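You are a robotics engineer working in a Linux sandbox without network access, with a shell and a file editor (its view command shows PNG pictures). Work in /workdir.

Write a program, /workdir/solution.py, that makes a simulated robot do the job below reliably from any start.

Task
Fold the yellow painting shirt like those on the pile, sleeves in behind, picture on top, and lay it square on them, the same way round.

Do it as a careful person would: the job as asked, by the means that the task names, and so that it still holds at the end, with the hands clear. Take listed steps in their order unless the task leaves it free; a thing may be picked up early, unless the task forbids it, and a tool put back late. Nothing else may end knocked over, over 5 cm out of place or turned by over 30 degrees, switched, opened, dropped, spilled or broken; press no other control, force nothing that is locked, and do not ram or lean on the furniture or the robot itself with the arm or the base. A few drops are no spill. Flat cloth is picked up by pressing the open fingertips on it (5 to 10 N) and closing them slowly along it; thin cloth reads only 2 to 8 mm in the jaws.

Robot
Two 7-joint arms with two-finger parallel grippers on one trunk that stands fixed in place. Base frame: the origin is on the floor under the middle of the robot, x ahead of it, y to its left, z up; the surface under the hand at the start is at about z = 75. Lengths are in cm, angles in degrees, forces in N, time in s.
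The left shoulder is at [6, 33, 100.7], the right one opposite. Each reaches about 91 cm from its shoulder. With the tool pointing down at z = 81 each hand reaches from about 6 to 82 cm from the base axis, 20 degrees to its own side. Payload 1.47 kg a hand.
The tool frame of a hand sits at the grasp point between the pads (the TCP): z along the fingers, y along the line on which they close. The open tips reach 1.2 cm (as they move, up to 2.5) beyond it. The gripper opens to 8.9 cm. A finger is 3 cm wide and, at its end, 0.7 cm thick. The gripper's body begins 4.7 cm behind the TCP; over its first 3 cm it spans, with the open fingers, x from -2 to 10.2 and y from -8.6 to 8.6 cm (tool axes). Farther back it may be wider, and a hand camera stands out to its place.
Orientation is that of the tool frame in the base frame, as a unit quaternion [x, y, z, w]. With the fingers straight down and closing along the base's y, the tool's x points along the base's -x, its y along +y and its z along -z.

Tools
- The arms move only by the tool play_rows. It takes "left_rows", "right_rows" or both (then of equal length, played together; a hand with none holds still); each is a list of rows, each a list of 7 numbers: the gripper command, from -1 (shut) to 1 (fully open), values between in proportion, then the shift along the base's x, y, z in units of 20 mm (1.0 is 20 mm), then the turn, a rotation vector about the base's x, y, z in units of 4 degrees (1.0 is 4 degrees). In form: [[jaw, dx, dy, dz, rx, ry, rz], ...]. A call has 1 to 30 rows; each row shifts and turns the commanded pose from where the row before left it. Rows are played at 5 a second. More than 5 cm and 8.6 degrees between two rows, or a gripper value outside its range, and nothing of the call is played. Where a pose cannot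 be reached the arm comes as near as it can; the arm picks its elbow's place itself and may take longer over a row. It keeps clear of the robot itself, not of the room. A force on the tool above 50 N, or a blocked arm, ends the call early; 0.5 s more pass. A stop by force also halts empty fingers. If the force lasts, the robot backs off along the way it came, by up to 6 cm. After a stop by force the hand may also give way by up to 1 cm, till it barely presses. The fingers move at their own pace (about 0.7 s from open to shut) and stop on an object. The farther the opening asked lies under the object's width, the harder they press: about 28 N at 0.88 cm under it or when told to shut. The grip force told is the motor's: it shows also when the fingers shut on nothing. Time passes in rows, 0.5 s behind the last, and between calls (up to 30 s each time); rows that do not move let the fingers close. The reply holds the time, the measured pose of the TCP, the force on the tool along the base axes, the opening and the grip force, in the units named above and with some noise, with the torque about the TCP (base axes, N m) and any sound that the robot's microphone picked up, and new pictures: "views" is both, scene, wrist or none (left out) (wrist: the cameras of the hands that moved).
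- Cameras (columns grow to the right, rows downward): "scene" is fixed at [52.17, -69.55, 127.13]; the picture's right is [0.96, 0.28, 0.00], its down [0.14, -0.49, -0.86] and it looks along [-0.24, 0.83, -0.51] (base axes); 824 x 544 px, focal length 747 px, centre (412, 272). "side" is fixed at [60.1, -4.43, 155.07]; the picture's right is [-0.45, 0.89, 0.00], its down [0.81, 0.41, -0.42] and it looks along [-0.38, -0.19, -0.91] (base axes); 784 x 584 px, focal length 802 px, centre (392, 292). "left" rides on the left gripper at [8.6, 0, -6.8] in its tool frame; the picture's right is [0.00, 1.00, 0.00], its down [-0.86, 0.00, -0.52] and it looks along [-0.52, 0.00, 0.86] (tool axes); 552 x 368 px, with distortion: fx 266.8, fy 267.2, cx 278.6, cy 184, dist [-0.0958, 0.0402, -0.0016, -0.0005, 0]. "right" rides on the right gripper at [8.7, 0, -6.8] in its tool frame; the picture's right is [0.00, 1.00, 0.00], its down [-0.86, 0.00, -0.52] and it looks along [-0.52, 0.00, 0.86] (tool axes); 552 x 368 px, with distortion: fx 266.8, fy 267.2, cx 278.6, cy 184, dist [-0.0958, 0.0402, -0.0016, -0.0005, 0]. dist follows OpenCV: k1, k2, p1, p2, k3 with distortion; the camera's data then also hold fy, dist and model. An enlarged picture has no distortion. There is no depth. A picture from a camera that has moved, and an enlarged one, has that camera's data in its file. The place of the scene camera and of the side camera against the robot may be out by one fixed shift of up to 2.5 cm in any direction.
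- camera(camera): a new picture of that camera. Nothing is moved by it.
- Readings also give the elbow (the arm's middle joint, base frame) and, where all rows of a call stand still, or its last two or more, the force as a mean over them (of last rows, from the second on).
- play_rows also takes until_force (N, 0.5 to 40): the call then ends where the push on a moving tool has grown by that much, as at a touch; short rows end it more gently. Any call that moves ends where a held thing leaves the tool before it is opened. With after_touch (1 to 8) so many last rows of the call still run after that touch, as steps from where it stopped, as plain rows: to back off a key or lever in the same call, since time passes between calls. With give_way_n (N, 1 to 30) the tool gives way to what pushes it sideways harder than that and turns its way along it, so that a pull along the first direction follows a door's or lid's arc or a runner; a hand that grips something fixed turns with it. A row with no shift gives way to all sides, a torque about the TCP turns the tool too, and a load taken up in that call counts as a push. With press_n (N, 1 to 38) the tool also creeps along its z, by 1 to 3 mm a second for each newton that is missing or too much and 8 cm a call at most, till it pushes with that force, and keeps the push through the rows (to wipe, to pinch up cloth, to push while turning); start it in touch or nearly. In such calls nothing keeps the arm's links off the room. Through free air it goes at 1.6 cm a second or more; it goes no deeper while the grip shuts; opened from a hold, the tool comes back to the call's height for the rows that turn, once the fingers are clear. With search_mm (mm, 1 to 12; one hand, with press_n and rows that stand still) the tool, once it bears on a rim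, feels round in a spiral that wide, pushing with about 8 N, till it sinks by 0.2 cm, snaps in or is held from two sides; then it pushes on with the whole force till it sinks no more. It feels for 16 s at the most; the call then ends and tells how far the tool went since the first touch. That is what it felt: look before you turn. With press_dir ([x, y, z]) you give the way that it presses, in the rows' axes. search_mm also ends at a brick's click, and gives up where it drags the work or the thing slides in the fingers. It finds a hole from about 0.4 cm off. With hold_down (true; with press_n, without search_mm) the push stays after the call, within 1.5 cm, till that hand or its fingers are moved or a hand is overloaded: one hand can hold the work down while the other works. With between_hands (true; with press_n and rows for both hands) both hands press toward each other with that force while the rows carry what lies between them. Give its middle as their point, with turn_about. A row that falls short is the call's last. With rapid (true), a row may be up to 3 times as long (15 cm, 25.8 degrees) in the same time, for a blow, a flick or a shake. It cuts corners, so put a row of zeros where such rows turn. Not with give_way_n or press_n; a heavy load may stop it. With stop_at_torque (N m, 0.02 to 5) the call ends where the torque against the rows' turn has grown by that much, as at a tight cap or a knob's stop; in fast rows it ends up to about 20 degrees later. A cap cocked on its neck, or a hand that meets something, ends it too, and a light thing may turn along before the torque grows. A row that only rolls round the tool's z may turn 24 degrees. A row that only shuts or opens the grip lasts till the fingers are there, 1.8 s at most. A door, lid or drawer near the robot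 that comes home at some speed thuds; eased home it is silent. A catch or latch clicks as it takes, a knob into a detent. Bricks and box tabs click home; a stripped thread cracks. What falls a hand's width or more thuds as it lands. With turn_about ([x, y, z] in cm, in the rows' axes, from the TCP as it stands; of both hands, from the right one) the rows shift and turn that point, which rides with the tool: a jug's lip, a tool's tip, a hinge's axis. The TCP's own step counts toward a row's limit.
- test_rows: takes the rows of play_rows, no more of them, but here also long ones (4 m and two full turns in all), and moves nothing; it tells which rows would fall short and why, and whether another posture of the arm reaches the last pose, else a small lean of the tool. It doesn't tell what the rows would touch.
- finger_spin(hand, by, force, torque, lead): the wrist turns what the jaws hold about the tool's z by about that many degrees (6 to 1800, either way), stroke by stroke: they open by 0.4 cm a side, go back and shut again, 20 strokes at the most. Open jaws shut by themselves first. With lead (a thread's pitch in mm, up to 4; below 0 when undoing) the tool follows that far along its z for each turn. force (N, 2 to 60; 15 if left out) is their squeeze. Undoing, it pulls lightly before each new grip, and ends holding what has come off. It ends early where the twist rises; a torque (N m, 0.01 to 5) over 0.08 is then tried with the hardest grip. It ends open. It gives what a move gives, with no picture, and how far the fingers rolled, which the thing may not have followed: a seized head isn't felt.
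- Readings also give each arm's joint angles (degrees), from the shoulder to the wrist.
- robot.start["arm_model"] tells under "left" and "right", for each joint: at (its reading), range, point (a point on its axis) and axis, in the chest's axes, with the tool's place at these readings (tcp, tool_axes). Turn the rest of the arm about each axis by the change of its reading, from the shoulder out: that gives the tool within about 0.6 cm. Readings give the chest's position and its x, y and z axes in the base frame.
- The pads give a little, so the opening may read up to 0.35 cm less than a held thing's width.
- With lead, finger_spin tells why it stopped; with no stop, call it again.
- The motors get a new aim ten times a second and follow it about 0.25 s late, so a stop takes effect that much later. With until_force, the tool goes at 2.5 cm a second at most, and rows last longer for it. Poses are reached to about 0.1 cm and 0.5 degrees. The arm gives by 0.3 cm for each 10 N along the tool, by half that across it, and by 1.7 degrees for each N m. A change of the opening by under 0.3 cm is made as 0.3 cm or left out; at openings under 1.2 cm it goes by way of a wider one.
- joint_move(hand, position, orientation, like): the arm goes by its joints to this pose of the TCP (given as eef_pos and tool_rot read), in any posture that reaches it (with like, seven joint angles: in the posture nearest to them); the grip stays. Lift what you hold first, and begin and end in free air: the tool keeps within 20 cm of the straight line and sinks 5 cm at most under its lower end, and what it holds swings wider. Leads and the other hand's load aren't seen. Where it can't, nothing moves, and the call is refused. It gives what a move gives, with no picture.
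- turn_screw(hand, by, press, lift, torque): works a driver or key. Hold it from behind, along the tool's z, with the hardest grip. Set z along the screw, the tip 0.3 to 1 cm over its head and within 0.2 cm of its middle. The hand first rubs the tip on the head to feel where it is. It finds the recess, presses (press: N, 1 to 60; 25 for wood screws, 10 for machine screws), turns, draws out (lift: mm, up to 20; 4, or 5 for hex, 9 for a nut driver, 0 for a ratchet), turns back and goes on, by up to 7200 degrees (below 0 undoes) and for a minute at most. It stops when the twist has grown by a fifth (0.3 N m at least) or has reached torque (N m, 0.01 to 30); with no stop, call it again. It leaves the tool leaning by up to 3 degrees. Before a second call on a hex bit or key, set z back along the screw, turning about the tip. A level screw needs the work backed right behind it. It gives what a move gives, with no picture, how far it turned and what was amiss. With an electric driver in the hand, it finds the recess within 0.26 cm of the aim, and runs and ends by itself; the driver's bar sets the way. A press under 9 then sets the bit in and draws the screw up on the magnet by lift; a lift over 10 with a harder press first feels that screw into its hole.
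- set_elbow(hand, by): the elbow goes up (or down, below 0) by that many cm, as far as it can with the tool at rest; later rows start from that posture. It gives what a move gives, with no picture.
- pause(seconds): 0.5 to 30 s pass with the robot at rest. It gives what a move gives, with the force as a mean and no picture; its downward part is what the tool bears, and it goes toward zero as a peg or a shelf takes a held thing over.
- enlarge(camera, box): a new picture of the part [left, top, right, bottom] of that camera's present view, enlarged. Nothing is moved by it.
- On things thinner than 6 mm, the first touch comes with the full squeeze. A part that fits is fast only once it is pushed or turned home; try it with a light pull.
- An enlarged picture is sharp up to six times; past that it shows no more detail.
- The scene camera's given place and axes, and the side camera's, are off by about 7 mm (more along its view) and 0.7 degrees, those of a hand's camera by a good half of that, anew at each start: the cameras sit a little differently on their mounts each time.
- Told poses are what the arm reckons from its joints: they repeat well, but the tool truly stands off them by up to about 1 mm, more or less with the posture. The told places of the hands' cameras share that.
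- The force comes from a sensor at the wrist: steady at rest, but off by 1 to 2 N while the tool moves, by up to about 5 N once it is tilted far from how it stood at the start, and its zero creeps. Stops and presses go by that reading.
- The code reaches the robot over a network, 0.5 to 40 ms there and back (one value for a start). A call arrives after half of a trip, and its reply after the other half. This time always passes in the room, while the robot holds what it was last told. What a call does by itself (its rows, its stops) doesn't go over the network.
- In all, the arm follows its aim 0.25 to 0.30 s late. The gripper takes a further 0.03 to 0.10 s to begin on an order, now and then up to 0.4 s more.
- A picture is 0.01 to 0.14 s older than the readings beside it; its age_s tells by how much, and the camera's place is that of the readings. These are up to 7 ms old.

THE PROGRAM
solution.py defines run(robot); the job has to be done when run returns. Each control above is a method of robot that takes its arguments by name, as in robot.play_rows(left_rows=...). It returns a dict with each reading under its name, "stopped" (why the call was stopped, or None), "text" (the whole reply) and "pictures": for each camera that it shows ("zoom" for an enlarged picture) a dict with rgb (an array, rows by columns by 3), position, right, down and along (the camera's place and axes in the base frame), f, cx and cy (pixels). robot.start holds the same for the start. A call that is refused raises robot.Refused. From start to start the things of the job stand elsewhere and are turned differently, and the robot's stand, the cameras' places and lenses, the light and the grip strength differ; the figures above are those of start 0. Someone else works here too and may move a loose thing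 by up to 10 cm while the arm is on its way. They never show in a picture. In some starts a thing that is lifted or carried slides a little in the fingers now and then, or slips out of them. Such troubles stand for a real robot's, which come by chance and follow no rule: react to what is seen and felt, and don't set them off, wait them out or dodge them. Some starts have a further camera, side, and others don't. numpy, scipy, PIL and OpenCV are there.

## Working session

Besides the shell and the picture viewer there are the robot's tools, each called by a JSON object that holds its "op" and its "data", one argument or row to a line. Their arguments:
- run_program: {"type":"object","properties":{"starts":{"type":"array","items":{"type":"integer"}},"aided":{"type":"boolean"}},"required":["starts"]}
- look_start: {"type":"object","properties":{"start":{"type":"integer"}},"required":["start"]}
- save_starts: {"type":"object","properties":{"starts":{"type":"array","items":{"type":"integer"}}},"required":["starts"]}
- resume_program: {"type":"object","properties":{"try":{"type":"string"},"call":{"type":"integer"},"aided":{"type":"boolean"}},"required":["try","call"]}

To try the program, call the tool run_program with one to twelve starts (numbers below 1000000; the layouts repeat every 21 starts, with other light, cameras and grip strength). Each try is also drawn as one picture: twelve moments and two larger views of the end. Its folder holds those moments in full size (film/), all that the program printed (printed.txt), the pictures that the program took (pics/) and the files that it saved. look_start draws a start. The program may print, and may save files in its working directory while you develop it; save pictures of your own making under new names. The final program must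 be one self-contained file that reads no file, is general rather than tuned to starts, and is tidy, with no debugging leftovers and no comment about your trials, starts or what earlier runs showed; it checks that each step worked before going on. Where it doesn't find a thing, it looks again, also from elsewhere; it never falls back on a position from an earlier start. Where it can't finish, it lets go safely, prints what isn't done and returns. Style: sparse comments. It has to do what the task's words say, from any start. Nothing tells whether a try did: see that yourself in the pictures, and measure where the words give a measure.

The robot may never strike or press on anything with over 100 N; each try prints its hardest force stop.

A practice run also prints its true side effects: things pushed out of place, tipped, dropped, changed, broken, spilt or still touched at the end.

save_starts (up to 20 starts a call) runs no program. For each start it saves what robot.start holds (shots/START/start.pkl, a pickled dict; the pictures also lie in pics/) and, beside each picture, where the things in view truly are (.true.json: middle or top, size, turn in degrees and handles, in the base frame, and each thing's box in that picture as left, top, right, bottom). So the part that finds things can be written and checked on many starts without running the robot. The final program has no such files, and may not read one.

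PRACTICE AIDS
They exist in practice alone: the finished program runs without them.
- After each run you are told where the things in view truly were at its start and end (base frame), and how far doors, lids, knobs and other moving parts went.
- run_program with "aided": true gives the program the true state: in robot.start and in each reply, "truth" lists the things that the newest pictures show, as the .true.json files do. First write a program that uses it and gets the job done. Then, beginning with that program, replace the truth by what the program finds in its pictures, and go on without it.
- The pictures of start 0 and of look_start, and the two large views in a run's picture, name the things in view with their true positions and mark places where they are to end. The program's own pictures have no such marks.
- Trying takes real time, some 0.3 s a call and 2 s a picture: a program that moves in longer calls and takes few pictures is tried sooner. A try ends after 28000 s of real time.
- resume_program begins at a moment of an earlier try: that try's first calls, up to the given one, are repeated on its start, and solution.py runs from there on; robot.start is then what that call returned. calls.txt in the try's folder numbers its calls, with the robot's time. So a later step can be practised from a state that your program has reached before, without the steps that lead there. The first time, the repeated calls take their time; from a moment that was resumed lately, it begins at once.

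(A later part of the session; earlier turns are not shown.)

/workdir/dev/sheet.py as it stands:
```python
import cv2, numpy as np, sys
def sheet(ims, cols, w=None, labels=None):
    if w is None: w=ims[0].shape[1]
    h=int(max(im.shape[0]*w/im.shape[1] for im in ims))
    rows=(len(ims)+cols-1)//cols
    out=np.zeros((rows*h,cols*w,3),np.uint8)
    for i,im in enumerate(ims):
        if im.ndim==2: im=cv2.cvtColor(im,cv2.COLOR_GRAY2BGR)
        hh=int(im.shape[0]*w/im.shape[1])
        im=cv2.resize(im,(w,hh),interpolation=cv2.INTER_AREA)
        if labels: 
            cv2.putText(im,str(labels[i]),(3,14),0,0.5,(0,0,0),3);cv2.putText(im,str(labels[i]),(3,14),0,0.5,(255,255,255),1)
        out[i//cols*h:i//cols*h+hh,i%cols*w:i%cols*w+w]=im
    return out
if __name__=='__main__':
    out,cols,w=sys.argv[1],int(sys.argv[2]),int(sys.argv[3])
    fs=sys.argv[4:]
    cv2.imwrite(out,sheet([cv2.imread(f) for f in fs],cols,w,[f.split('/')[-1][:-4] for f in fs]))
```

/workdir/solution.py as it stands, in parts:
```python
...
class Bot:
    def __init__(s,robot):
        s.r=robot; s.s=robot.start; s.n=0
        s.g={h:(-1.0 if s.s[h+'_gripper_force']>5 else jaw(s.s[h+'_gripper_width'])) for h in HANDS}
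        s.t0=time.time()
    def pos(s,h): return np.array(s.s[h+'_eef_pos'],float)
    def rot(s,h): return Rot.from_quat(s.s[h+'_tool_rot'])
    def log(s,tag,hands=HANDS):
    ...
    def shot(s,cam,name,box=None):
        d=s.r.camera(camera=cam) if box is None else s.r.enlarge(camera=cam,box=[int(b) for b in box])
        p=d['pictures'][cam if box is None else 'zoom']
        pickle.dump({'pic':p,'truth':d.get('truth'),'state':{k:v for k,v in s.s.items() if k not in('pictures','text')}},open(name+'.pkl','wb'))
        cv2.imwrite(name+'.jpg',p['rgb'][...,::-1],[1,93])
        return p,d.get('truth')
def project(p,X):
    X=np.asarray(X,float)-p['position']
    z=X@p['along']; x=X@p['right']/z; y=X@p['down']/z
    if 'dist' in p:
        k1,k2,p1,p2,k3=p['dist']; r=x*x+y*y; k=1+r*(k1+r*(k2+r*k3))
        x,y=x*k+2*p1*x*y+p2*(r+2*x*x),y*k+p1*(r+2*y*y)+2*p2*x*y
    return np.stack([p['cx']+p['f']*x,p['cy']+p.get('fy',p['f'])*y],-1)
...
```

View /workdir/pics/tables.png

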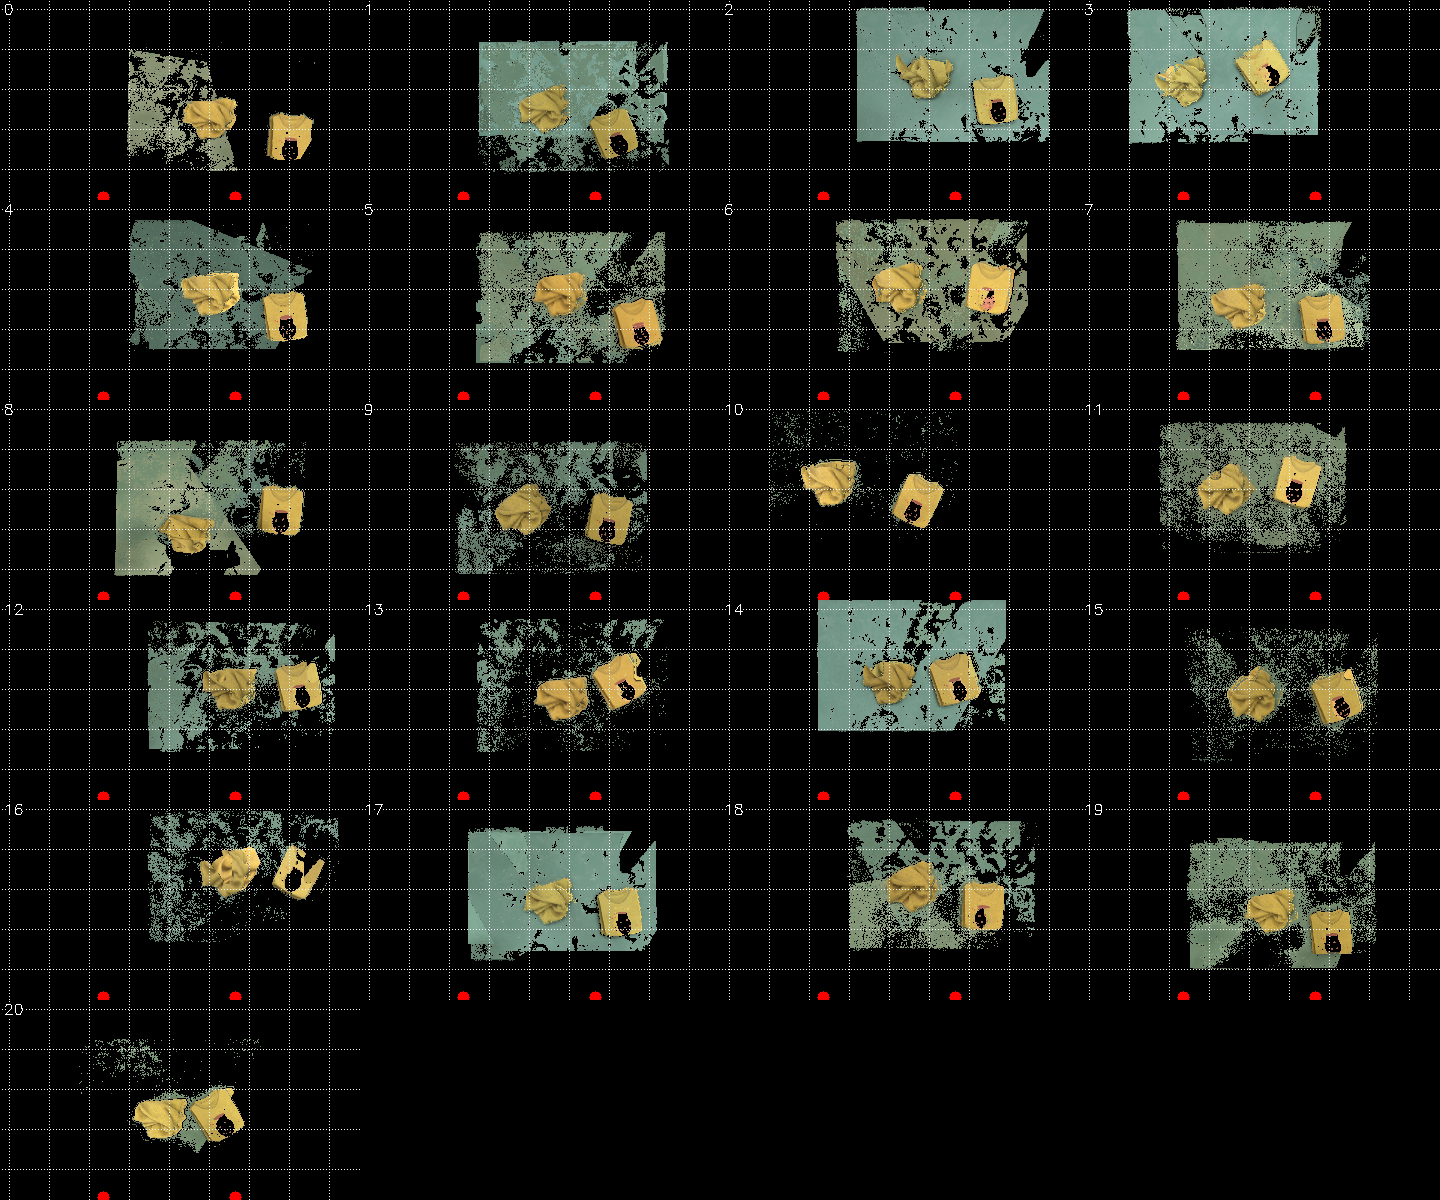

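```bash
cd /workdir; cat > dev/lib.py <<'E'
import time, pickle, os
import numpy as np, cv2
from scipy.spatial.transform import Rotation as Rot
np.set_printoptions(precision=2, suppress=True, linewidth=160)
TABLE=75.0
HANDS=('left','right')
SIDE={'left':1,'right':-1}
OTHER={'left':'right','right':'left'}
SHOULDER={'left':np.array([6,33.]),'right':np.array([6,-33.])}
def unit(v):
    v=np.asarray(v,float); return v/np.linalg.norm(v)
def hd(a): return np.array([np.cos(np.radians(a)),np.sin(np.radians(a)),0])
def ang(v): return float(np.degrees(np.arctan2(v[1],v[0])))
def wrap(a,m=360): return (a+m/2)%m-m/2
def ori(az,pitch=0,roll=0):
    return Rot.from_euler('ZYX',[az,-pitch,180+roll],degrees=True)
def jaw(w): return float(np.clip(w/8.9*2-1,-1,1))
CAMP=np.array([8.65,0,-6.8]); CAMTILT=31.08
class Bot:
    # pose: x y z az pitch roll width
    def __init__(s,robot):
        s.r=robot; s.s=robot.start; s.t0=time.time(); s.q={}; s.k=0
        for h in HANDS:
            x,y,z=s.rot(h).as_matrix().T
            az=ang([-y[1],y[0]])
            az=wrap(az+SIDE[h]*30)-SIDE[h]*30
            pitch=np.degrees(np.arctan2(z@hd(az),-z[2]))
            w=0 if s.s[h+'_gripper_force']>5 else s.s[h+'_gripper_width']
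            s.q[h]=np.r_[s.pos(h),az,pitch,0,w]
    def pos(s,h): return np.array(s.s[h+'_eef_pos'],float)
    def rot(s,h): return Rot.from_quat(s.s[h+'_tool_rot'])
    def log(s,tag,hands=HANDS):
        d=s.s
        print(f"[{tag}] #{s.k} t={d['clock']:.1f} real={time.time()-s.t0:.0f} stop={d['stopped']}", *[f"| {h[0]} p={s.pos(h)} e={np.linalg.norm(s.pos(h)-s.q[h][:3]):.1f},{np.degrees((s.rot(h)*ori(*s.q[h][3:6]).inv()).magnitude()):.0f} F={np.array(d[h+'_force'])} w={d[h+'_gripper_width']} J={np.round(d[h+'_joint angles']).astype(int)}" for h in hands],flush=True)
    def plan(s,ways,step=4.8,turn=8.3):
        hands=[h for h in HANDS if any(h in w for w in ways)]
        cur={h:np.r_[s.pos(h),s.q[h][3:]] for h in hands}
        seq={h:[] for h in hands}
        for w in ways:
            tgt={h:cur[h].copy() for h in hands}
            for h in hands:
                for k,v in w.get(h,{}).items():
                    if k=='p': tgt[h][:3]=v
                    elif k=='d': tgt[h][:3]+=v
                    else: tgt[h]['x y z az pitch roll w'.split().index(k)]=v
            n=w.get('n') or int(max(1,*[np.ceil(max(np.linalg.norm((tgt[h]-cur[h])[:3])/w.get('step',step),np.linalg.norm((tgt[h]-cur[h])[3:6])/turn)) for h in hands]))
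            for h in hands: seq[h]+=[cur[h]+(tgt[h]-cur[h])*(i+1)/n for i in range(n)]
            cur=tgt
        return seq
    def rows(s,h,qs):
        p,R=s.pos(h),s.rot(h); out=[]
        for q in qs:
            d=q[:3]-p; d*=min(1,s.lim*4.95/max(1e-6,np.linalg.norm(d)))
            r=(ori(*q[3:6])*R.inv()).as_rotvec(degrees=True); r*=min(1,s.lim*8.55/max(1e-6,np.linalg.norm(r)))
            out.append([jaw(q[6]),*map(float,d/2),*map(float,r/4)]); p=p+d; R=Rot.from_rotvec(r,degrees=True)*R
        return out
    def path(s,*ways,step=4.8,turn=8.3,**kw):
        s.lim=3 if kw.get('rapid') else 1
        seq=s.plan(ways,step,turn); n=len(next(iter(seq.values())))
        for i in range(0,n,30):
            s.s=s.r.play_rows(**{h+'_rows':s.rows(h,qs[i:i+30]) for h,qs in seq.items()},**kw); s.k+=1
            for h,qs in seq.items(): s.q[h]=qs[min(n,i+30)-1]
            if s.s['stopped']: break
        return s.s
    def shot(s,cam,name,box=None):
        d=s.r.camera(camera=cam) if box is None else s.r.enlarge(camera=cam,box=[int(b) for b in box]); s.k+=1
        p=d['pictures'][cam if box is None else 'zoom']
        pickle.dump({'pic':p,'truth':d.get('truth'),'state':{k:v for k,v in s.s.items() if k not in('pictures','text')}},open(name+'.pkl','wb'))
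        cv2.imwrite(name+'.jpg',p['rgb'][...,::-1],[1,93])
        s.truth=d.get('truth')
        t=thing(s.truth or [],'yellow')
        if t: print('   truth',name,{k:t[0].get(k) for k in('own_corners','neck','lies_open')})
        return p
def project(p,X):
    X=np.asarray(X,float)-p['position']
    z=X@p['along']; x=X@p['right']/z; y=X@p['down']/z
    if 'dist' in p:
        k1,k2,p1,p2,k3=p['dist']; r=x*x+y*y; k=1+r*(k1+r*(k2+r*k3))
        x,y=x*k+2*p1*x*y+p2*(r+2*x*x),y*k+p1*(r+2*y*y)+2*p2*x*y
    return np.stack([p['cx']+p['f']*x,p['cy']+p.get('fy',p['f'])*y],-1)
def rays(p,uv):
    uv=np.asarray(uv,float)
    xy=(uv-[p['cx'],p['cy']])/[p['f'],p.get('fy',p['f'])]
    if 'dist' in p:
        xy=cv2.undistortPoints(xy.reshape(-1,1,2),np.eye(3),np.asarray(p['dist'],float)).reshape(uv.shape)
    return xy[...,:1]*p['right']+xy[...,1:]*p['down']+p['along']
def onplane(p,uv,z):
    d=rays(p,uv); return p['position']+d*((z-p['position'][2])/d[...,2:])
def eye(e,az,pitch,w=8.9):
    return dict(p=np.asarray(e,float)-ori(az,pitch).apply(CAMP),az=az,pitch=pitch,w=w)
def thing(truth,name):
    return [x for x in truth if x['name'].startswith(name)]
def yellow(rgb):
    h=cv2.cvtColor(cv2.GaussianBlur(rgb,(0,0),.8),cv2.COLOR_RGB2HSV)
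    return ((h[...,0]>=12)&(h[...,0]<=33)&(h[...,1]>125)&(h[...,2]>35)).astype(np.uint8)
def lowest(p,top):
    m=cv2.morphologyEx(yellow(p['rgb']),cv2.MORPH_OPEN,np.ones((3,3)))
    n,lab,st,_=cv2.connectedComponentsWithStats(m)
    ax=project(p,top-np.arange(0,60,.5)[:,None]*[0,0,1]).round().astype(int)
    ax=ax[(ax>=0).all(1)&(ax<m.shape[::-1]).all(1)]
    l=lab[ax[:,1],ax[:,0]]; l=np.bincount(l[l>0]).argmax()
    v,u=np.nonzero(lab==l); d=rays(p,np.c_[u,v])
    nrm=unit((top-p['position'])*[1,1,0])
    X=p['position']+d*(((top-p['position'])@nrm)/(d@nrm))[:,None]
    k=X[:,2]<X[:,2].min()+.4
    return X[k].mean(0)
def meet(rs):
    A=sum(np.eye(3)-np.outer(unit(d),unit(d)) for o,d in rs); b=sum((np.eye(3)-np.outer(unit(d),unit(d)))@o for o,d in rs)
    x=np.linalg.solve(A,b); return x,max(np.linalg.norm(np.cross(x-o,unit(d))) for o,d in rs)
E
cat > dev/e2.py <<'E'
def hangpose(h): return dict(p=[47,SIDE[h]*6,150],az=-SIDE[h]*40,pitch=80)
def viewpose(h,z=108): return eye(np.array([47,-SIDE[h]*6,z])-hd(-SIDE[h]*75)*36,-SIDE[h]*75,105)
def regrasp(b,h,tag):
    o=OTHER[h]; top=b.pos(o)
    p=b.shot(h,tag+'_v1'); X=lowest(p,top); r1=(p['position'],X-p['position']); print('est1',X)
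    az=-SIDE[h]*60
    b.path({h:dict(p=X-hd(az)*15+[0,0,1],az=az,pitch=90,w=8.9)}); b.log('pre')
    p=b.shot(h,tag+'_v2'); X=lowest(p,top); print('est2',X)
    X,e=meet([r1,(p['position'],X-p['position'])]); print('tri',X,e,'len',top[2]-X[2])
    g=X+[0,0,2]+hd(az)*1.0
    b.path({h:dict(p=g-hd(az)*8)},{h:dict(p=g),'step':3},{h:dict(w=0),'n':3}); b.log('grasp')
    b.shot(h,tag+'_v3')
def run(robot):
    b=Bot(robot); print(b.q)
    sh=np.array(thing(robot.start['truth'],'yellow')[0]['centre'])
    b.path({'left':eye([sh[0],sh[1],125],-30,31),'right':dict(p=[40,-40,110],az=50,pitch=30)}); b.log('view')
    p=b.shot('left','heap')
    m=yellow(p['rgb']); cs=cv2.findContours(m,cv2.RETR_EXTERNAL,cv2.CHAIN_APPROX_NONE)[0]
    cs=[onplane(p,c[:,0],76) for c in cs if len(c)>100]
    c=min(cs,key=lambda c:np.linalg.norm(c.mean(0)-sh)); mid=c.mean(0)
    tip=c[np.argmax((c-mid)@hd(90))]; u=unit(tip-mid); print('tip',tip,u)
    g=tip-u*2.5; az=wrap(ang(u)+30,180)-30
    b.path({'left':dict(p=[g[0],g[1],81],az=az,pitch=0,w=5),'right':viewpose('right')}); b.log('above')
    b.path({'left':dict(z=75)},step=1,until_force=4); b.log('touch'); print(b.s['text'])
    b.shot('left','touch')
    b.path({'left':dict(w=0),'n':6},press_n=6); b.log('shut')
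    b.path({'left':dict(d=[0,0,10])},{'left':hangpose('left')}); b.log('hang')
    regrasp(b,'right','r1')
    b.path({'left':dict(w=8.9),'n':2},{'left':dict(d=-hd(-40)*15),'right':dict(d=[0,0,10])},{'left':viewpose('left',100),'right':hangpose('right')}); b.log('hang2')
    regrasp(b,'left','r2')
    b.path({'left':dict(p=[50,24,120],az=-40,pitch=70),'right':dict(p=[50,-18,120],az=40,pitch=70)}); b.log('spread')
    b.shot('scene','sp_scene'); b.shot('side','sp_side')
E
cat dev/lib.py dev/e2.py > solution.py
```

```text
(no output)
```

{"op": "run_program", "data": {
  "starts": [7,15],
  "aided": true
}}

```text
start 7: the program crashed; ended at 21 s after 8 calls; force stops 0; side effects: smock is still touched; picture: runs/005_start7/film.png
truly, at the start (base frame, cm): yellow painting shirt middle [51.5, 2.8, 77.6], its own corners (two of the hem, then the upper outer ends) [[53.2, 2.1, 75.1], [50.0, 7.9, 75.1], [47.9, 11.6, 75.5], [57.9, -4.8, 75.1]], the middle of its top edge [51.8, 14.3, 75.1], 24% lying open; folded painting shirt middle [45.2, -34.8, 78.1], turned -83.0 degrees; folded painting shirt middle [46.4, -33.9, 76.0], turned -85.0 degrees
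truly, at the end (base frame, cm): yellow painting shirt middle [50.3, 3.4, 135.3], its own corners (two of the hem, then the upper outer ends) [[54.1, 7.2, 114.2], [51.8, 4.3, 118.4], [47.9, 0.8, 136.8], [46.7, 3.8, 126.2]], the middle of its top edge [47.2, 4.3, 147.5], 11% lying open; folded painting shirt middle [45.2, -34.8, 78.1], turned -83.0 degrees; folded painting shirt middle [46.4, -33.9, 76.0], turned -85.0 degrees
=8.89 J=[  62  -97  -99  163   12   31 -108]
clock: 9.4
left_eef_pos: [48.72, 13.37, 77.76]
left_tool_rot: [0.78, -0.626, 0.004, -0.002]
left_force: [-0.2, 0.1, 1.8]
left_ft_torque: [-0.05, -0.01, -0.01]
left_gripper_width: 5.03
left_gripper_force: 0.3
left_joint angles: [24.6, 18.2, 0.1, 128.9, -0.3, 32.5, -52.5]
left_elbow: [18.8, 27.11, 126.91]
right_eef_pos: [39.92, -20.21, 101.4]
right_tool_rot: [0.481, 0.373, 0.63, -0.482]
right_force: [0.2, 1.2, 0.3]
right_ft_torque: [0.0, 0.02, 0.0]
right_gripper_width: 8.89
right_gripper_force: 0.0
right_joint angles: [62.5, -97.0, -99.2, 162.9, 11.8, 31.0, -108.0]
right_elbow: [-2.81, -61.12, 96.29]
left joints allow a turn about the tool's z of: [160.0, -270.0]
chest position: [-0.04, -0.01, 100.7]
chest axes: [[1.0, 0.0, 0.0001], [0.0, 1.0, 0.0], [-0.0001, 0.0, 1.0]]
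stopped in row 5 (left hand): the force on the tool changed by as much as was asked; the commanded pose now lies on the row's line, as far along as the tool got
   truth touch {'own_corners': [[53.2, 2.1, 75.1], [50.0, 7.9, 75.1], [47.8, 11.6, 75.6], [57.9, -4.8, 75.1]], 'neck': [52.0, 14.8, 75.1], 'lies_open': 0.24}
[shut] #6 t=16.8 real=77 stop=None | l p=[48.9  13.37 77.85] e=0.2,0 F=[1.2 0.3 5.8] w=0.74 J=[ 24  18   0 128   0  33 -53] | r p=[ 39.92 -20.21 101.39] e=0.1,0 F=[0.2 1.2 0.3] w=8.89 J=[  62  -97  -99  163   12   31 -108]
[hang] #7 t=20.9 real=105 stop=None | l p=[ 46.72   6.01 149.61] e=0.5,1 F=[-0.1 -0.5  0. ] w=0.47 J=[ 17 -25  10  97  31  31 -26] | r p=[ 39.93 -20.22 101.39] e=0.1,0 F=[0.3 1.3 0.1] w=8.89 J=[  62  -97  -99  163   12   31 -108]
   truth r1_v1 {'own_corners': [[54.1, 7.2, 114.2], [51.8, 4.4, 118.4], [47.9, 0.8, 136.8], [46.7, 3.8, 126.2]], 'neck': [47.2, 4.3, 147.5], 'lies_open': 0.11}
Traceback (most recent call last):
  File "solution.py", line 137, in run
    regrasp(b,'right','r1')
    ~~~~~~~^^^^^^^^^^^^^^^^
  File "solution.py", line 114, in regrasp
    p=b.shot(h,tag+'_v1'); X=lowest(p,top); r1=(p['position'],X-p['position']); print('est1',X)
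                             ~~~~~~^^^^^^^
  File "solution.py", line 101, in lowest
    l=lab[ax[:,1],ax[:,0]]; l=np.bincount(l[l>0]).argmax()
                              ~~~~~~~~~~~~~~~~~~~~~~~~~~^^
ValueError: attempt to get argmax of an empty sequence

start 15: the program crashed; ended at 16 s after 8 calls; force stops 0; side effects: smock is still touched; picture: runs/005_start15/film.png
truly, at the start (base frame, cm): yellow painting shirt middle [55.9, -3.0, 77.6], its own corners (two of the hem, then the upper outer ends) [[57.8, -2.9, 75.1], [52.3, 0.9, 75.1], [48.9, 3.3, 75.5], [65.0, -7.1, 75.1]], the middle of its top edge [51.2, 7.5, 75.1], 24% lying open; folded painting shirt middle [55.1, -41.5, 78.1], turned -70.0 degrees; folded painting shirt middle [56.0, -40.6, 76.0], turned -73.0 degrees
truly, at the end (base frame, cm): yellow painting shirt middle [51.1, 2.6, 141.4], its own corners (two of the hem, then the upper outer ends) [[57.2, 0.5, 124.4], [53.4, 3.0, 124.0], [47.8, 2.1, 134.2], [54.2, 6.8, 137.8]], the middle of its top edge [49.1, 4.6, 145.2], 11% lying open; folded painting shirt middle [55.1, -41.5, 78.1], turned -70.0 degrees; folded painting shirt middle [56.0, -40.6, 76.0], turned -73.0 degrees
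 w=8.89 J=[  62  -97  -99  163   12   31 -108]
clock: 9.2
left_eef_pos: [54.45, 5.8, 77.83]
left_tool_rot: [0.765, -0.644, 0.0, -0.001]
left_force: [0.6, 0.3, 2.1]
left_ft_torque: [-0.03, 0.14, 0.0]
left_gripper_width: 5.04
left_gripper_force: 0.3
left_joint angles: [29.5, 30.9, -0.2, 107.9, -0.1, 41.3, -50.6]
left_elbow: [22.99, 23.4, 123.2]
right_eef_pos: [39.94, -20.25, 101.43]
right_tool_rot: [0.484, 0.369, 0.63, -0.482]
right_force: [2.1, 2.4, -1.1]
right_ft_torque: [0.26, -0.09, 0.14]
right_gripper_width: 8.89
right_gripper_force: 0.1
right_joint angles: [62.3, -96.9, -99.1, 163.0, 12.4, 30.9, -108.0]
right_elbow: [-2.91, -61.11, 96.38]
left joints allow a turn about the tool's z of: [160.0, -260.0]
chest position: [-0.01, 0.01, 100.69]
chest axes: [[1.0, 0.0, 0.0], [0.0, 1.0, 0.0], [0.0, 0.0, 1.0]]
stopped in row 5 (left hand): the force on the tool changed by as much as was asked; the commanded pose now lies on the row's line, as far along as the tool got
   truth touch {'own_corners': [[57.8, -2.9, 75.1], [52.3, 0.9, 75.1], [49.0, 3.3, 75.1], [65.0, -7.1, 75.1]], 'neck': [51.2, 8.7, 76.0], 'lies_open': 0.24}
[shut] #6 t=11.3 real=40 stop=None | l p=[54.39  5.77 78.03] e=0.2,0 F=[-0.8 -0.3  5.7] w=0.73 J=[ 29  30   0 108   0  41 -51] | r p=[ 39.93 -20.25 101.43] e=0.0,0 F=[ 2.   2.4 -1.1] w=8.89 J=[  62  -97  -99  163   12   31 -108]
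[hang] #7 t=16.0 real=71 stop=None | l p=[ 46.95   6.19 149.68] e=0.4,0 F=[-3.   1.3  1.2] w=0.68 J=[ 17 -24  10  96  30  31 -25] | r p=[ 39.94 -20.25 101.43] e=0.0,0 F=[ 2.2  2.3 -0.9] w=8.89 J=[  62  -97  -99  163   12   31 -108]
   truth r1_v1 {'own_corners': [[57.2, 0.5, 124.4], [53.4, 3.0, 124.0], [47.8, 2.1, 134.2], [54.2, 6.8, 137.8]], 'neck': [49.1, 4.6, 145.2], 'lies_open': 0.11}
Traceback (most recent call last):
  File "solution.py", line 137, in run
    regrasp(b,'right','r1')
    ~~~~~~~^^^^^^^^^^^^^^^^
  File "solution.py", line 114, in regrasp
    p=b.shot(h,tag+'_v1'); X=lowest(p,top); r1=(p['position'],X-p['position']); print('est1',X)
                             ~~~~~~^^^^^^^
  File "solution.py", line 101, in lowest
    l=lab[ax[:,1],ax[:,0]]; l=np.bincount(l[l>0]).argmax()
                              ~~~~~~~~~~~~~~~~~~~~~~~~~~^^
ValueError: attempt to get argmax of an empty sequence
```

```bash
cd /workdir; python3 dev/sheet.py pics/a.png 3 552 runs/005_start7/{heap,touch,r1_v1}.jpg runs/005_start15/{heap,touch,r1_v1}.jpg runs/005_start7/film/11*.png runs/005_start15/film/11*.png; grep -h '^\[' runs/005_start7/printed.txt runs/005_start15/printed.txt| cut -c1-150; stat -c '%y %n' runs/005*/solution.py runs/005*/heap.jpg runs/005*/r1_v1.jpg runs/005*/film.png
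```

```text
[view] #1 t=4.5 real=4 stop=None | l p=[ 48.13   4.68 114.67] e=0.1,0 F=[-0.3 -0.2  0. ] w=8.89 J=[ 23 -17  10 117   1  49   3] | r p=[ 40.04 -40.03 1
[above] #3 t=7.1 real=8 stop=None | l p=[48.76 13.41 80.98] e=0.1,0 F=[-0.2 -0.1  0.5] w=5.03 J=[ 25  14   0 128   0  39 -53] | r p=[ 39.91 -20.14 101
[touch] #4 t=9.4 real=22 stop=stopped in row 5 (left hand): the force on the tool changed by as much as was asked; the commanded pose now lies on the 
[shut] #6 t=16.8 real=77 stop=None | l p=[48.9  13.37 77.85] e=0.2,0 F=[1.2 0.3 5.8] w=0.74 J=[ 24  18   0 128   0  33 -53] | r p=[ 39.92 -20.21 101.3
[hang] #7 t=20.9 real=105 stop=None | l p=[ 46.72   6.01 149.61] e=0.5,1 F=[-0.1 -0.5  0. ] w=0.47 J=[ 17 -25  10  97  31  31 -26] | r p=[ 39.93 -20.2
[view] #1 t=4.4 real=3 stop=None | l p=[ 52.61  -1.13 114.72] e=0.1,0 F=[-0.8  0.3  1.5] w=8.89 J=[ 33  -3   4 103  -5  50  10] | r p=[ 39.93 -39.92 1
[above] #3 t=6.9 real=8 stop=None | l p=[54.43  5.84 81.1 ] e=0.1,0 F=[ 0.6 -0.1  0.1] w=5.04 J=[ 29  27   0 107   0  46 -52] | r p=[ 39.93 -20.24 101
[touch] #4 t=9.2 real=22 stop=stopped in row 5 (left hand): the force on the tool changed by as much as was asked; the commanded pose now lies on the 
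[shut] #6 t=11.3 real=40 stop=None | l p=[54.39  5.77 78.03] e=0.2,0 F=[-0.8 -0.3  5.7] w=0.73 J=[ 29  30   0 108   0  41 -51] | r p=[ 39.93 -20.25 10
[hang] #7 t=16.0 real=71 stop=None | l p=[ 46.95   6.19 149.68] e=0.4,0 F=[-3.   1.3  1.2] w=0.68 J=[ 17 -24  10  96  30  31 -25] | r p=[ 39.94 -20.25
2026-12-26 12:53:38.879157759 +0000 runs/005_start15/solution.py
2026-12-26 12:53:41.110916366 +0000 runs/005_start7/solution.py
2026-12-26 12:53:43.563892850 +0000 runs/005_start15/heap.jpg
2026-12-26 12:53:45.976516126 +0000 runs/005_start7/heap.jpg
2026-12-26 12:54:52.284044904 +0000 runs/005_start15/r1_v1.jpg
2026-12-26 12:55:28.056835712 +0000 runs/005_start7/r1_v1.jpg
1970-01-01 00:00:00.000000000 +0000 runs/005_start15/film.png
1970-01-01 00:00:00.000000000 +0000 runs/005_start7/film.png
```

View /workdir/pics/a.png

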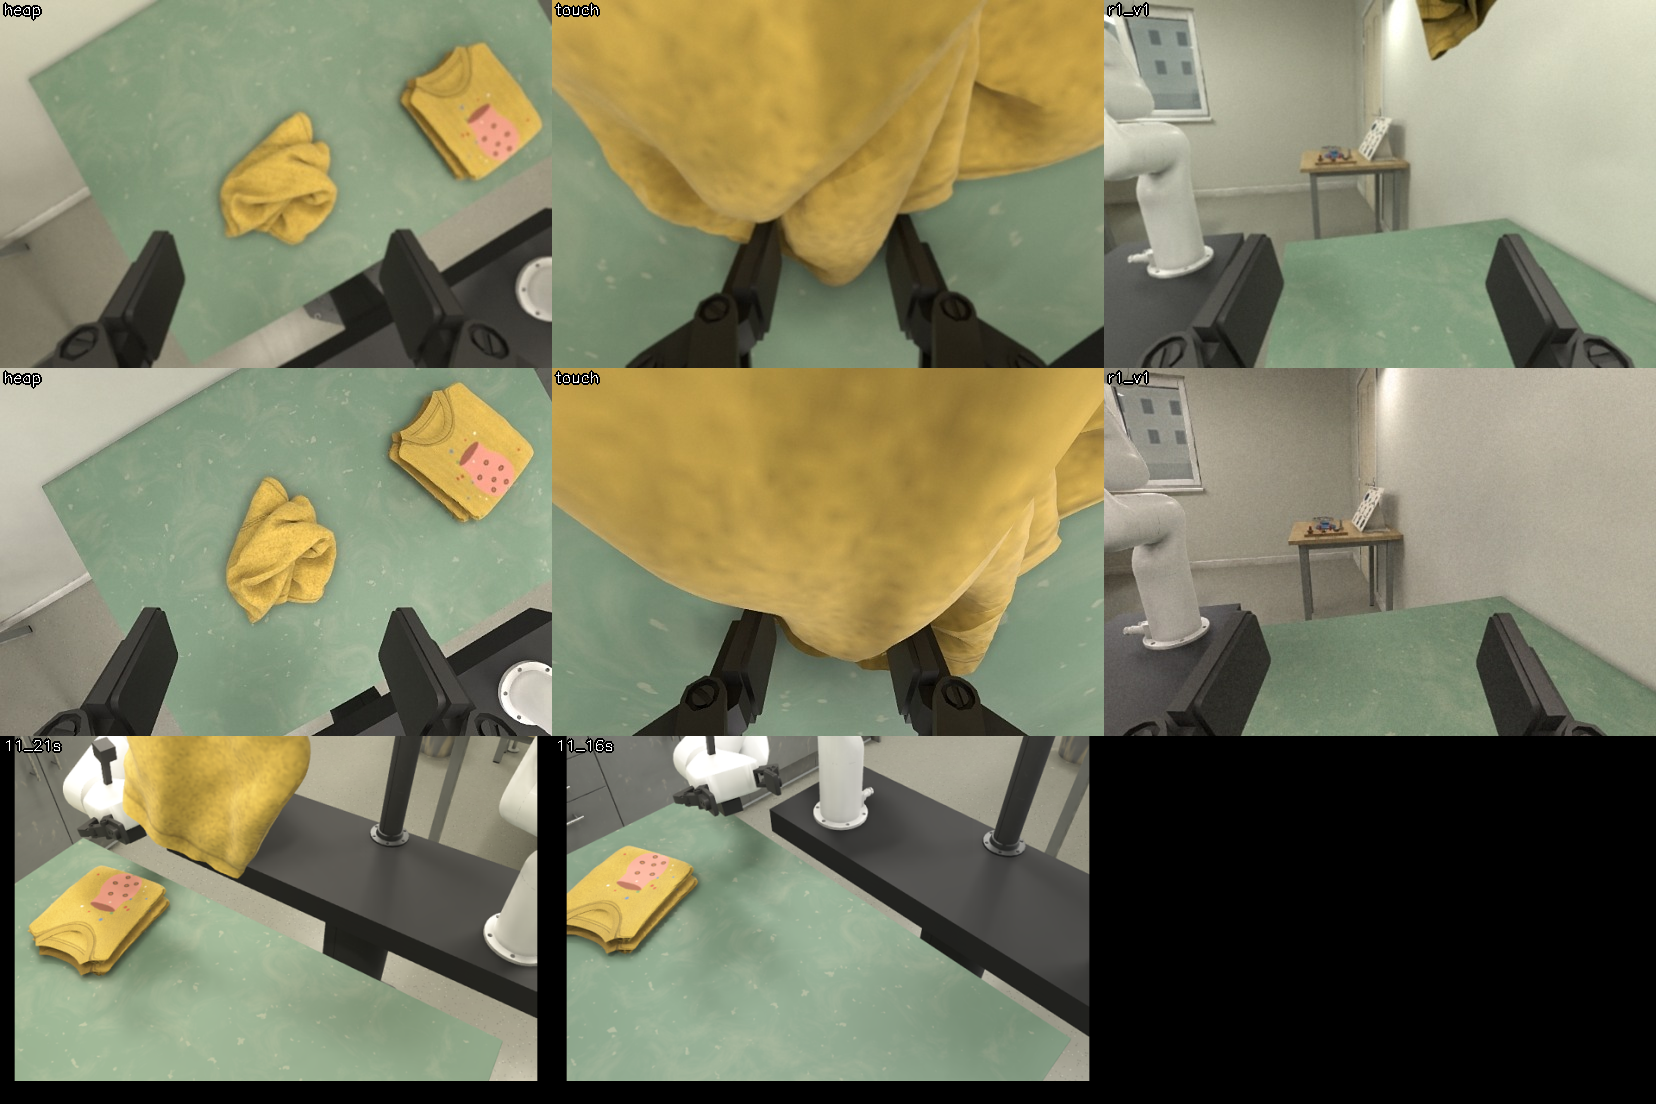

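```bash
cd /workdir; sed -i 's/^TABLE=75.0/TABLE=75.0\n_lf=None\ndef print(*a,**k):\n    global _lf\n    import builtins\n    if os.path.exists("printed.txt"):\n        _lf=_lf or open("log.txt","w"); builtins.print(*a,file=_lf,flush=True)\n    else: builtins.print(*a,**k)/' dev/lib.py
sed -i "s/stop={d\['stopped'\]}/stop={str(d['stopped'])[:50]}/" dev/lib.py
cat > dev/e2.py <<'E'
def hangpose(h): return dict(p=[48,SIDE[h]*8,142],az=-SIDE[h]*40,pitch=70)
def viewpose(h,z=110): return eye(np.array([48,-SIDE[h]*8,z])-hd(-SIDE[h]*75)*42,-SIDE[h]*75,115)
def regrasp(b,h,tag):
    o=OTHER[h]; top=b.pos(o)
    p=b.shot(h,tag+'_v1'); X=lowest(p,top); r1=(p['position'],X-p['position']); print('est1',X)
    az=-SIDE[h]*60
    b.path({h:dict(p=X-hd(az)*15+[0,0,1],az=az,pitch=90,w=8.9)}); b.log('pre')
    p=b.shot(h,tag+'_v2'); X=lowest(p,top); print('est2',X)
    X,e=meet([r1,(p['position'],X-p['position'])]); print('tri',X,e,'len',top[2]-X[2])
    g=X+[0,0,1.5]+hd(az)*0.0
    b.path({h:dict(p=g-hd(az)*8)},{h:dict(p=g),'step':3},{h:dict(w=0),'n':3}); b.log('grasp')
    b.shot(h,tag+'_v3')
    return np.linalg.norm(b.pos(h)-top)
def run(robot):
    b=Bot(robot); print(b.q)
    sh=np.array(thing(robot.start['truth'],'yellow')[0]['centre'])
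    b.path({'left':eye([sh[0],sh[1],125],-30,31),'right':dict(p=[40,-40,110],az=50,pitch=30)}); b.log('view')
    p=b.shot('left','heap')
    m=yellow(p['rgb']); cs=cv2.findContours(m,cv2.RETR_EXTERNAL,cv2.CHAIN_APPROX_NONE)[0]
    cs=[onplane(p,c[:,0],76) for c in cs if len(c)>100]
    c=min(cs,key=lambda c:np.linalg.norm(c.mean(0)-sh)); mid=c.mean(0)
    tip=c[np.argmax((c-mid)@hd([90,-30,180][int(sh[0]*10)%3]))]; u=unit(tip-mid); print('tip',tip,u)
    g=tip-u*2.0; az=wrap(ang(u)+30,180)-30
    b.path({'left':dict(p=[g[0],g[1],85],az=az,pitch=0,w=5),'right':viewpose('right')},{'left':dict(z=77.8),'step':2}); b.log('above')
    b.path({'left':dict(w=0),'n':4},press_n=6); b.log('shut')
    b.path({'left':dict(d=[0,0,10])},{'left':hangpose('left')}); b.log('hang')
    regrasp(b,'right','r1')
    b.path({'left':dict(w=8.9),'n':2},{'left':dict(d=-hd(-40)*15),'right':dict(d=[0,0,10])},{'left':viewpose('left'),'right':hangpose('right')}); b.log('hang2')
    L=regrasp(b,'left','r2'); print('L',L)
    y=sh[1]+5; x=sh[0]+5
    b.path({'left':dict(p=[x-5,y+L/2-5,110],az=-50,pitch=50),'right':dict(p=[x-5,y-L/2+5,120],az=50,pitch=50)},{'left':dict(p=[x,y+L/2,112],az=-80,pitch=30),'right':dict(p=[x,y-L/2,112],az=80,pitch=30)}); b.log('spread')
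    b.shot('scene','sp_scene'); b.shot('side','sp_side')
    b.path({h:dict(z=98) for h in HANDS},{h:dict(x=x-10,z=86) for h in HANDS},{h:dict(x=x-20,z=80) for h in HANDS},{'n':3,**{h:dict(w=6) for h in HANDS}},{h:dict(z=95) for h in HANDS},{'left':eye([sh[0],y,135],-30,31),'right':dict(p=[35,-45,115],az=30)}); b.log('laid')
    b.shot('left','top')
E
cat dev/lib.py dev/e2.py > solution.py
```

```text
(no output)
```

{"op": "run_program", "data": {
  "starts": [7,15,9,6,20,1],
  "aided": true
}}

```text
start 7: the program ran to its end; ended at 61 s after 21 calls; force stops 0; side effects: none; picture: runs/006_start7/film.png
truly, at the start (base frame, cm): yellow painting shirt middle [51.5, 2.8, 77.6], its own corners (two of the hem, then the upper outer ends) [[53.2, 2.1, 75.1], [50.0, 7.9, 75.1], [47.9, 11.6, 75.5], [57.9, -4.8, 75.1]], the middle of its top edge [51.8, 14.3, 75.1], 24% lying open; folded painting shirt middle [45.2, -34.8, 78.1], turned -83.0 degrees; folded painting shirt middle [46.4, -33.9, 76.0], turned -85.0 degrees
truly, at the end (base frame, cm): yellow painting shirt middle [46.6, 6.2, 76.2], its own corners (two of the hem, then the upper outer ends) [[49.7, 21.5, 75.2], [36.0, 29.1, 76.4], [60.0, 5.7, 75.1], [53.0, -8.1, 75.1]], the middle of its top edge [41.0, -11.2, 77.1], 51% lying open; folded painting shirt middle [45.2, -34.8, 78.1], turned -83.0 degrees; folded painting shirt middle [46.4, -33.9, 76.0], turned -85.0 degrees

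start 15: the program crashed; ended at 9 s after 6 calls; force stops 0; side effects: none; picture: runs/006_start15/film.png
truly, at the start (base frame, cm): yellow painting shirt middle [55.9, -3.0, 77.6], its own corners (two of the hem, then the upper outer ends) [[57.8, -2.9, 75.1], [52.3, 0.9, 75.1], [48.9, 3.3, 75.5], [65.0, -7.1, 75.1]], the middle of its top edge [51.2, 7.5, 75.1], 24% lying open; folded painting shirt middle [55.1, -41.5, 78.1], turned -70.0 degrees; folded painting shirt middle [56.0, -40.6, 76.0], turned -73.0 degrees
truly, at the end (base frame, cm): yellow painting shirt middle [55.9, -3.0, 77.6], its own corners (two of the hem, then the upper outer ends) [[57.8, -2.9, 75.1], [52.3, 0.9, 75.1], [48.9, 3.3, 75.5], [65.0, -7.1, 75.1]], the middle of its top edge [51.2, 7.5, 75.1], 24% lying open; folded painting shirt middle [55.1, -41.5, 78.1], turned -70.0 degrees; folded painting shirt middle [56.0, -40.6, 76.0], turned -73.0 degrees
Traceback (most recent call last):
  File "solution.py", line 143, in run
    regrasp(b,'right','r1')
    ~~~~~~~^^^^^^^^^^^^^^^^
  File "solution.py", line 121, in regrasp
    p=b.shot(h,tag+'_v1'); X=lowest(p,top); r1=(p['position'],X-p['position']); print('est1',X)
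                             ~~~~~~^^^^^^^
  File "solution.py", line 108, in lowest
    l=lab[ax[:,1],ax[:,0]]; l=np.bincount(l[l>0]).argmax()
                              ~~~~~~~~~~~~~~~~~~~~~~~~~~^^
ValueError: attempt to get argmax of an empty sequence

start 9: the program ran to its end; ended at 43 s after 21 calls; force stops 0; side effects: none; picture: runs/006_start9/film.png
truly, at the start (base frame, cm): yellow painting shirt middle [48.9, 2.9, 77.6], its own corners (two of the hem, then the upper outer ends) [[50.8, 3.0, 75.1], [45.3, 6.8, 75.1], [41.9, 9.2, 75.5], [58.0, -1.1, 75.1]], the middle of its top edge [44.2, 13.3, 75.1], 24% lying open; folded painting shirt middle [44.8, -38.0, 78.1], turned -102.0 degrees; folded painting shirt middle [45.8, -38.1, 76.0], turned -105.0 degrees
truly, at the end (base frame, cm): yellow painting shirt middle [50.8, -6.4, 77.2], its own corners (two of the hem, then the upper outer ends) [[43.2, -9.8, 76.0], [35.6, -9.3, 75.2], [50.9, -4.0, 75.1], [54.1, -13.6, 75.1]], the middle of its top edge [58.7, -0.3, 75.2], 26% lying open; folded painting shirt middle [44.8, -38.0, 78.1], turned -102.0 degrees; folded painting shirt middle [45.8, -38.1, 76.0], turned -105.0 degrees

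start 6: the program crashed; ended at 31 s after 14 calls; force stops 0; side effects: none; picture: runs/006_start6/film.png
truly, at the start (base frame, cm): yellow painting shirt middle [59.6, -7.1, 77.6], its own corners (two of the hem, then the upper outer ends) [[61.5, -7.5, 75.1], [57.3, -2.2, 75.1], [54.7, 1.1, 75.5], [67.1, -13.5, 75.1]], the middle of its top edge [58.1, 4.3, 75.1], 24% lying open; folded painting shirt middle [59.0, -48.6, 78.1], turned -100.0 degrees; folded painting shirt middle [59.9, -48.9, 76.0], turned -103.0 degrees
truly, at the end (base frame, cm): yellow painting shirt middle [55.1, 6.4, 77.4], its own corners (two of the hem, then the upper outer ends) [[49.4, 11.6, 75.2], [62.4, 15.6, 75.2], [57.4, -0.8, 75.3], [47.1, -1.1, 77.4]], the middle of its top edge [65.4, -1.5, 75.8], 24% lying open
solution.py:106: RuntimeWarning: invalid value encountered in cast
  ax=project(p,top-np.arange(0,60,.5)[:,None]*[0,0,1]).round().astype(int)
Traceback (most recent call last):
  File "solution.py", line 145, in run
    L=regrasp(b,'left','r2'); print('L',L)
  File "solution.py", line 124, in regrasp
    p=b.shot(h,tag+'_v2'); X=lowest(p,top); print('est2',X)
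                             ~~~~~~^^^^^^^
  File "solution.py", line 108, in lowest
    l=lab[ax[:,1],ax[:,0]]; l=np.bincount(l[l>0]).argmax()
                              ~~~~~~~~~~~~~~~~~~~~~~~~~~^^
ValueError: attempt to get argmax of an empty sequence

start 20: the program ran to its end; ended at 52 s after 21 calls; force stops 0; side effects: none; picture: runs/006_start20/film.png
truly, at the start (base frame, cm): yellow painting shirt middle [45.9, 4.6, 77.6], its own corners (two of the hem, then the upper outer ends) [[47.5, 3.6, 75.1], [45.3, 9.9, 75.1], [44.0, 13.9, 75.5], [50.8, -4.0, 75.1]], the middle of its top edge [48.3, 15.8, 75.1], 24% lying open; folded painting shirt middle [46.5, -22.1, 78.1], turned -59.0 degrees; folded painting shirt middle [47.0, -21.6, 76.0], turned -61.0 degrees
truly, at the end (base frame, cm): yellow painting shirt middle [45.7, 0.3, 77.6], its own corners (two of the hem, then the upper outer ends) [[29.2, -4.3, 75.6], [47.9, -11.5, 79.3], [48.5, 15.4, 76.5], [50.5, -5.7, 75.1]], the middle of its top edge [48.9, 2.0, 75.2], 27% lying open; folded painting shirt middle [46.5, -22.1, 78.1], turned -59.0 degrees

start 1: the program ran to its end; ended at 61 s after 21 calls; force stops 0; side effects: none; picture: runs/006_start1/film.png
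truly, at the start (base frame, cm): yellow painting shirt middle [50.0, -8.1, 77.6], its own corners (two of the hem, then the upper outer ends) [[51.8, -8.5, 75.1], [47.6, -3.3, 75.1], [44.9, 0.0, 75.5], [57.5, -14.4, 75.1]], the middle of its top edge [48.3, 3.3, 75.1], 24% lying open; folded painting shirt middle [37.6, -41.8, 78.1], turned -69.0 degrees; folded painting shirt middle [38.4, -40.9, 76.0], turned -72.0 degrees
truly, at the end (base frame, cm): yellow painting shirt middle [40.3, -3.6, 76.5], its own corners (two of the hem, then the upper outer ends) [[34.6, -22.5, 75.2], [35.7, -18.4, 75.1], [47.6, 4.8, 75.1], [56.2, -1.3, 75.9]], the middle of its top edge [36.8, 14.8, 75.5], 38% lying open; folded painting shirt middle [37.6, -41.8, 78.1], turned -69.0 degrees; folded painting shirt middle [38.4, -40.9, 76.0], turned -72.0 degrees
```

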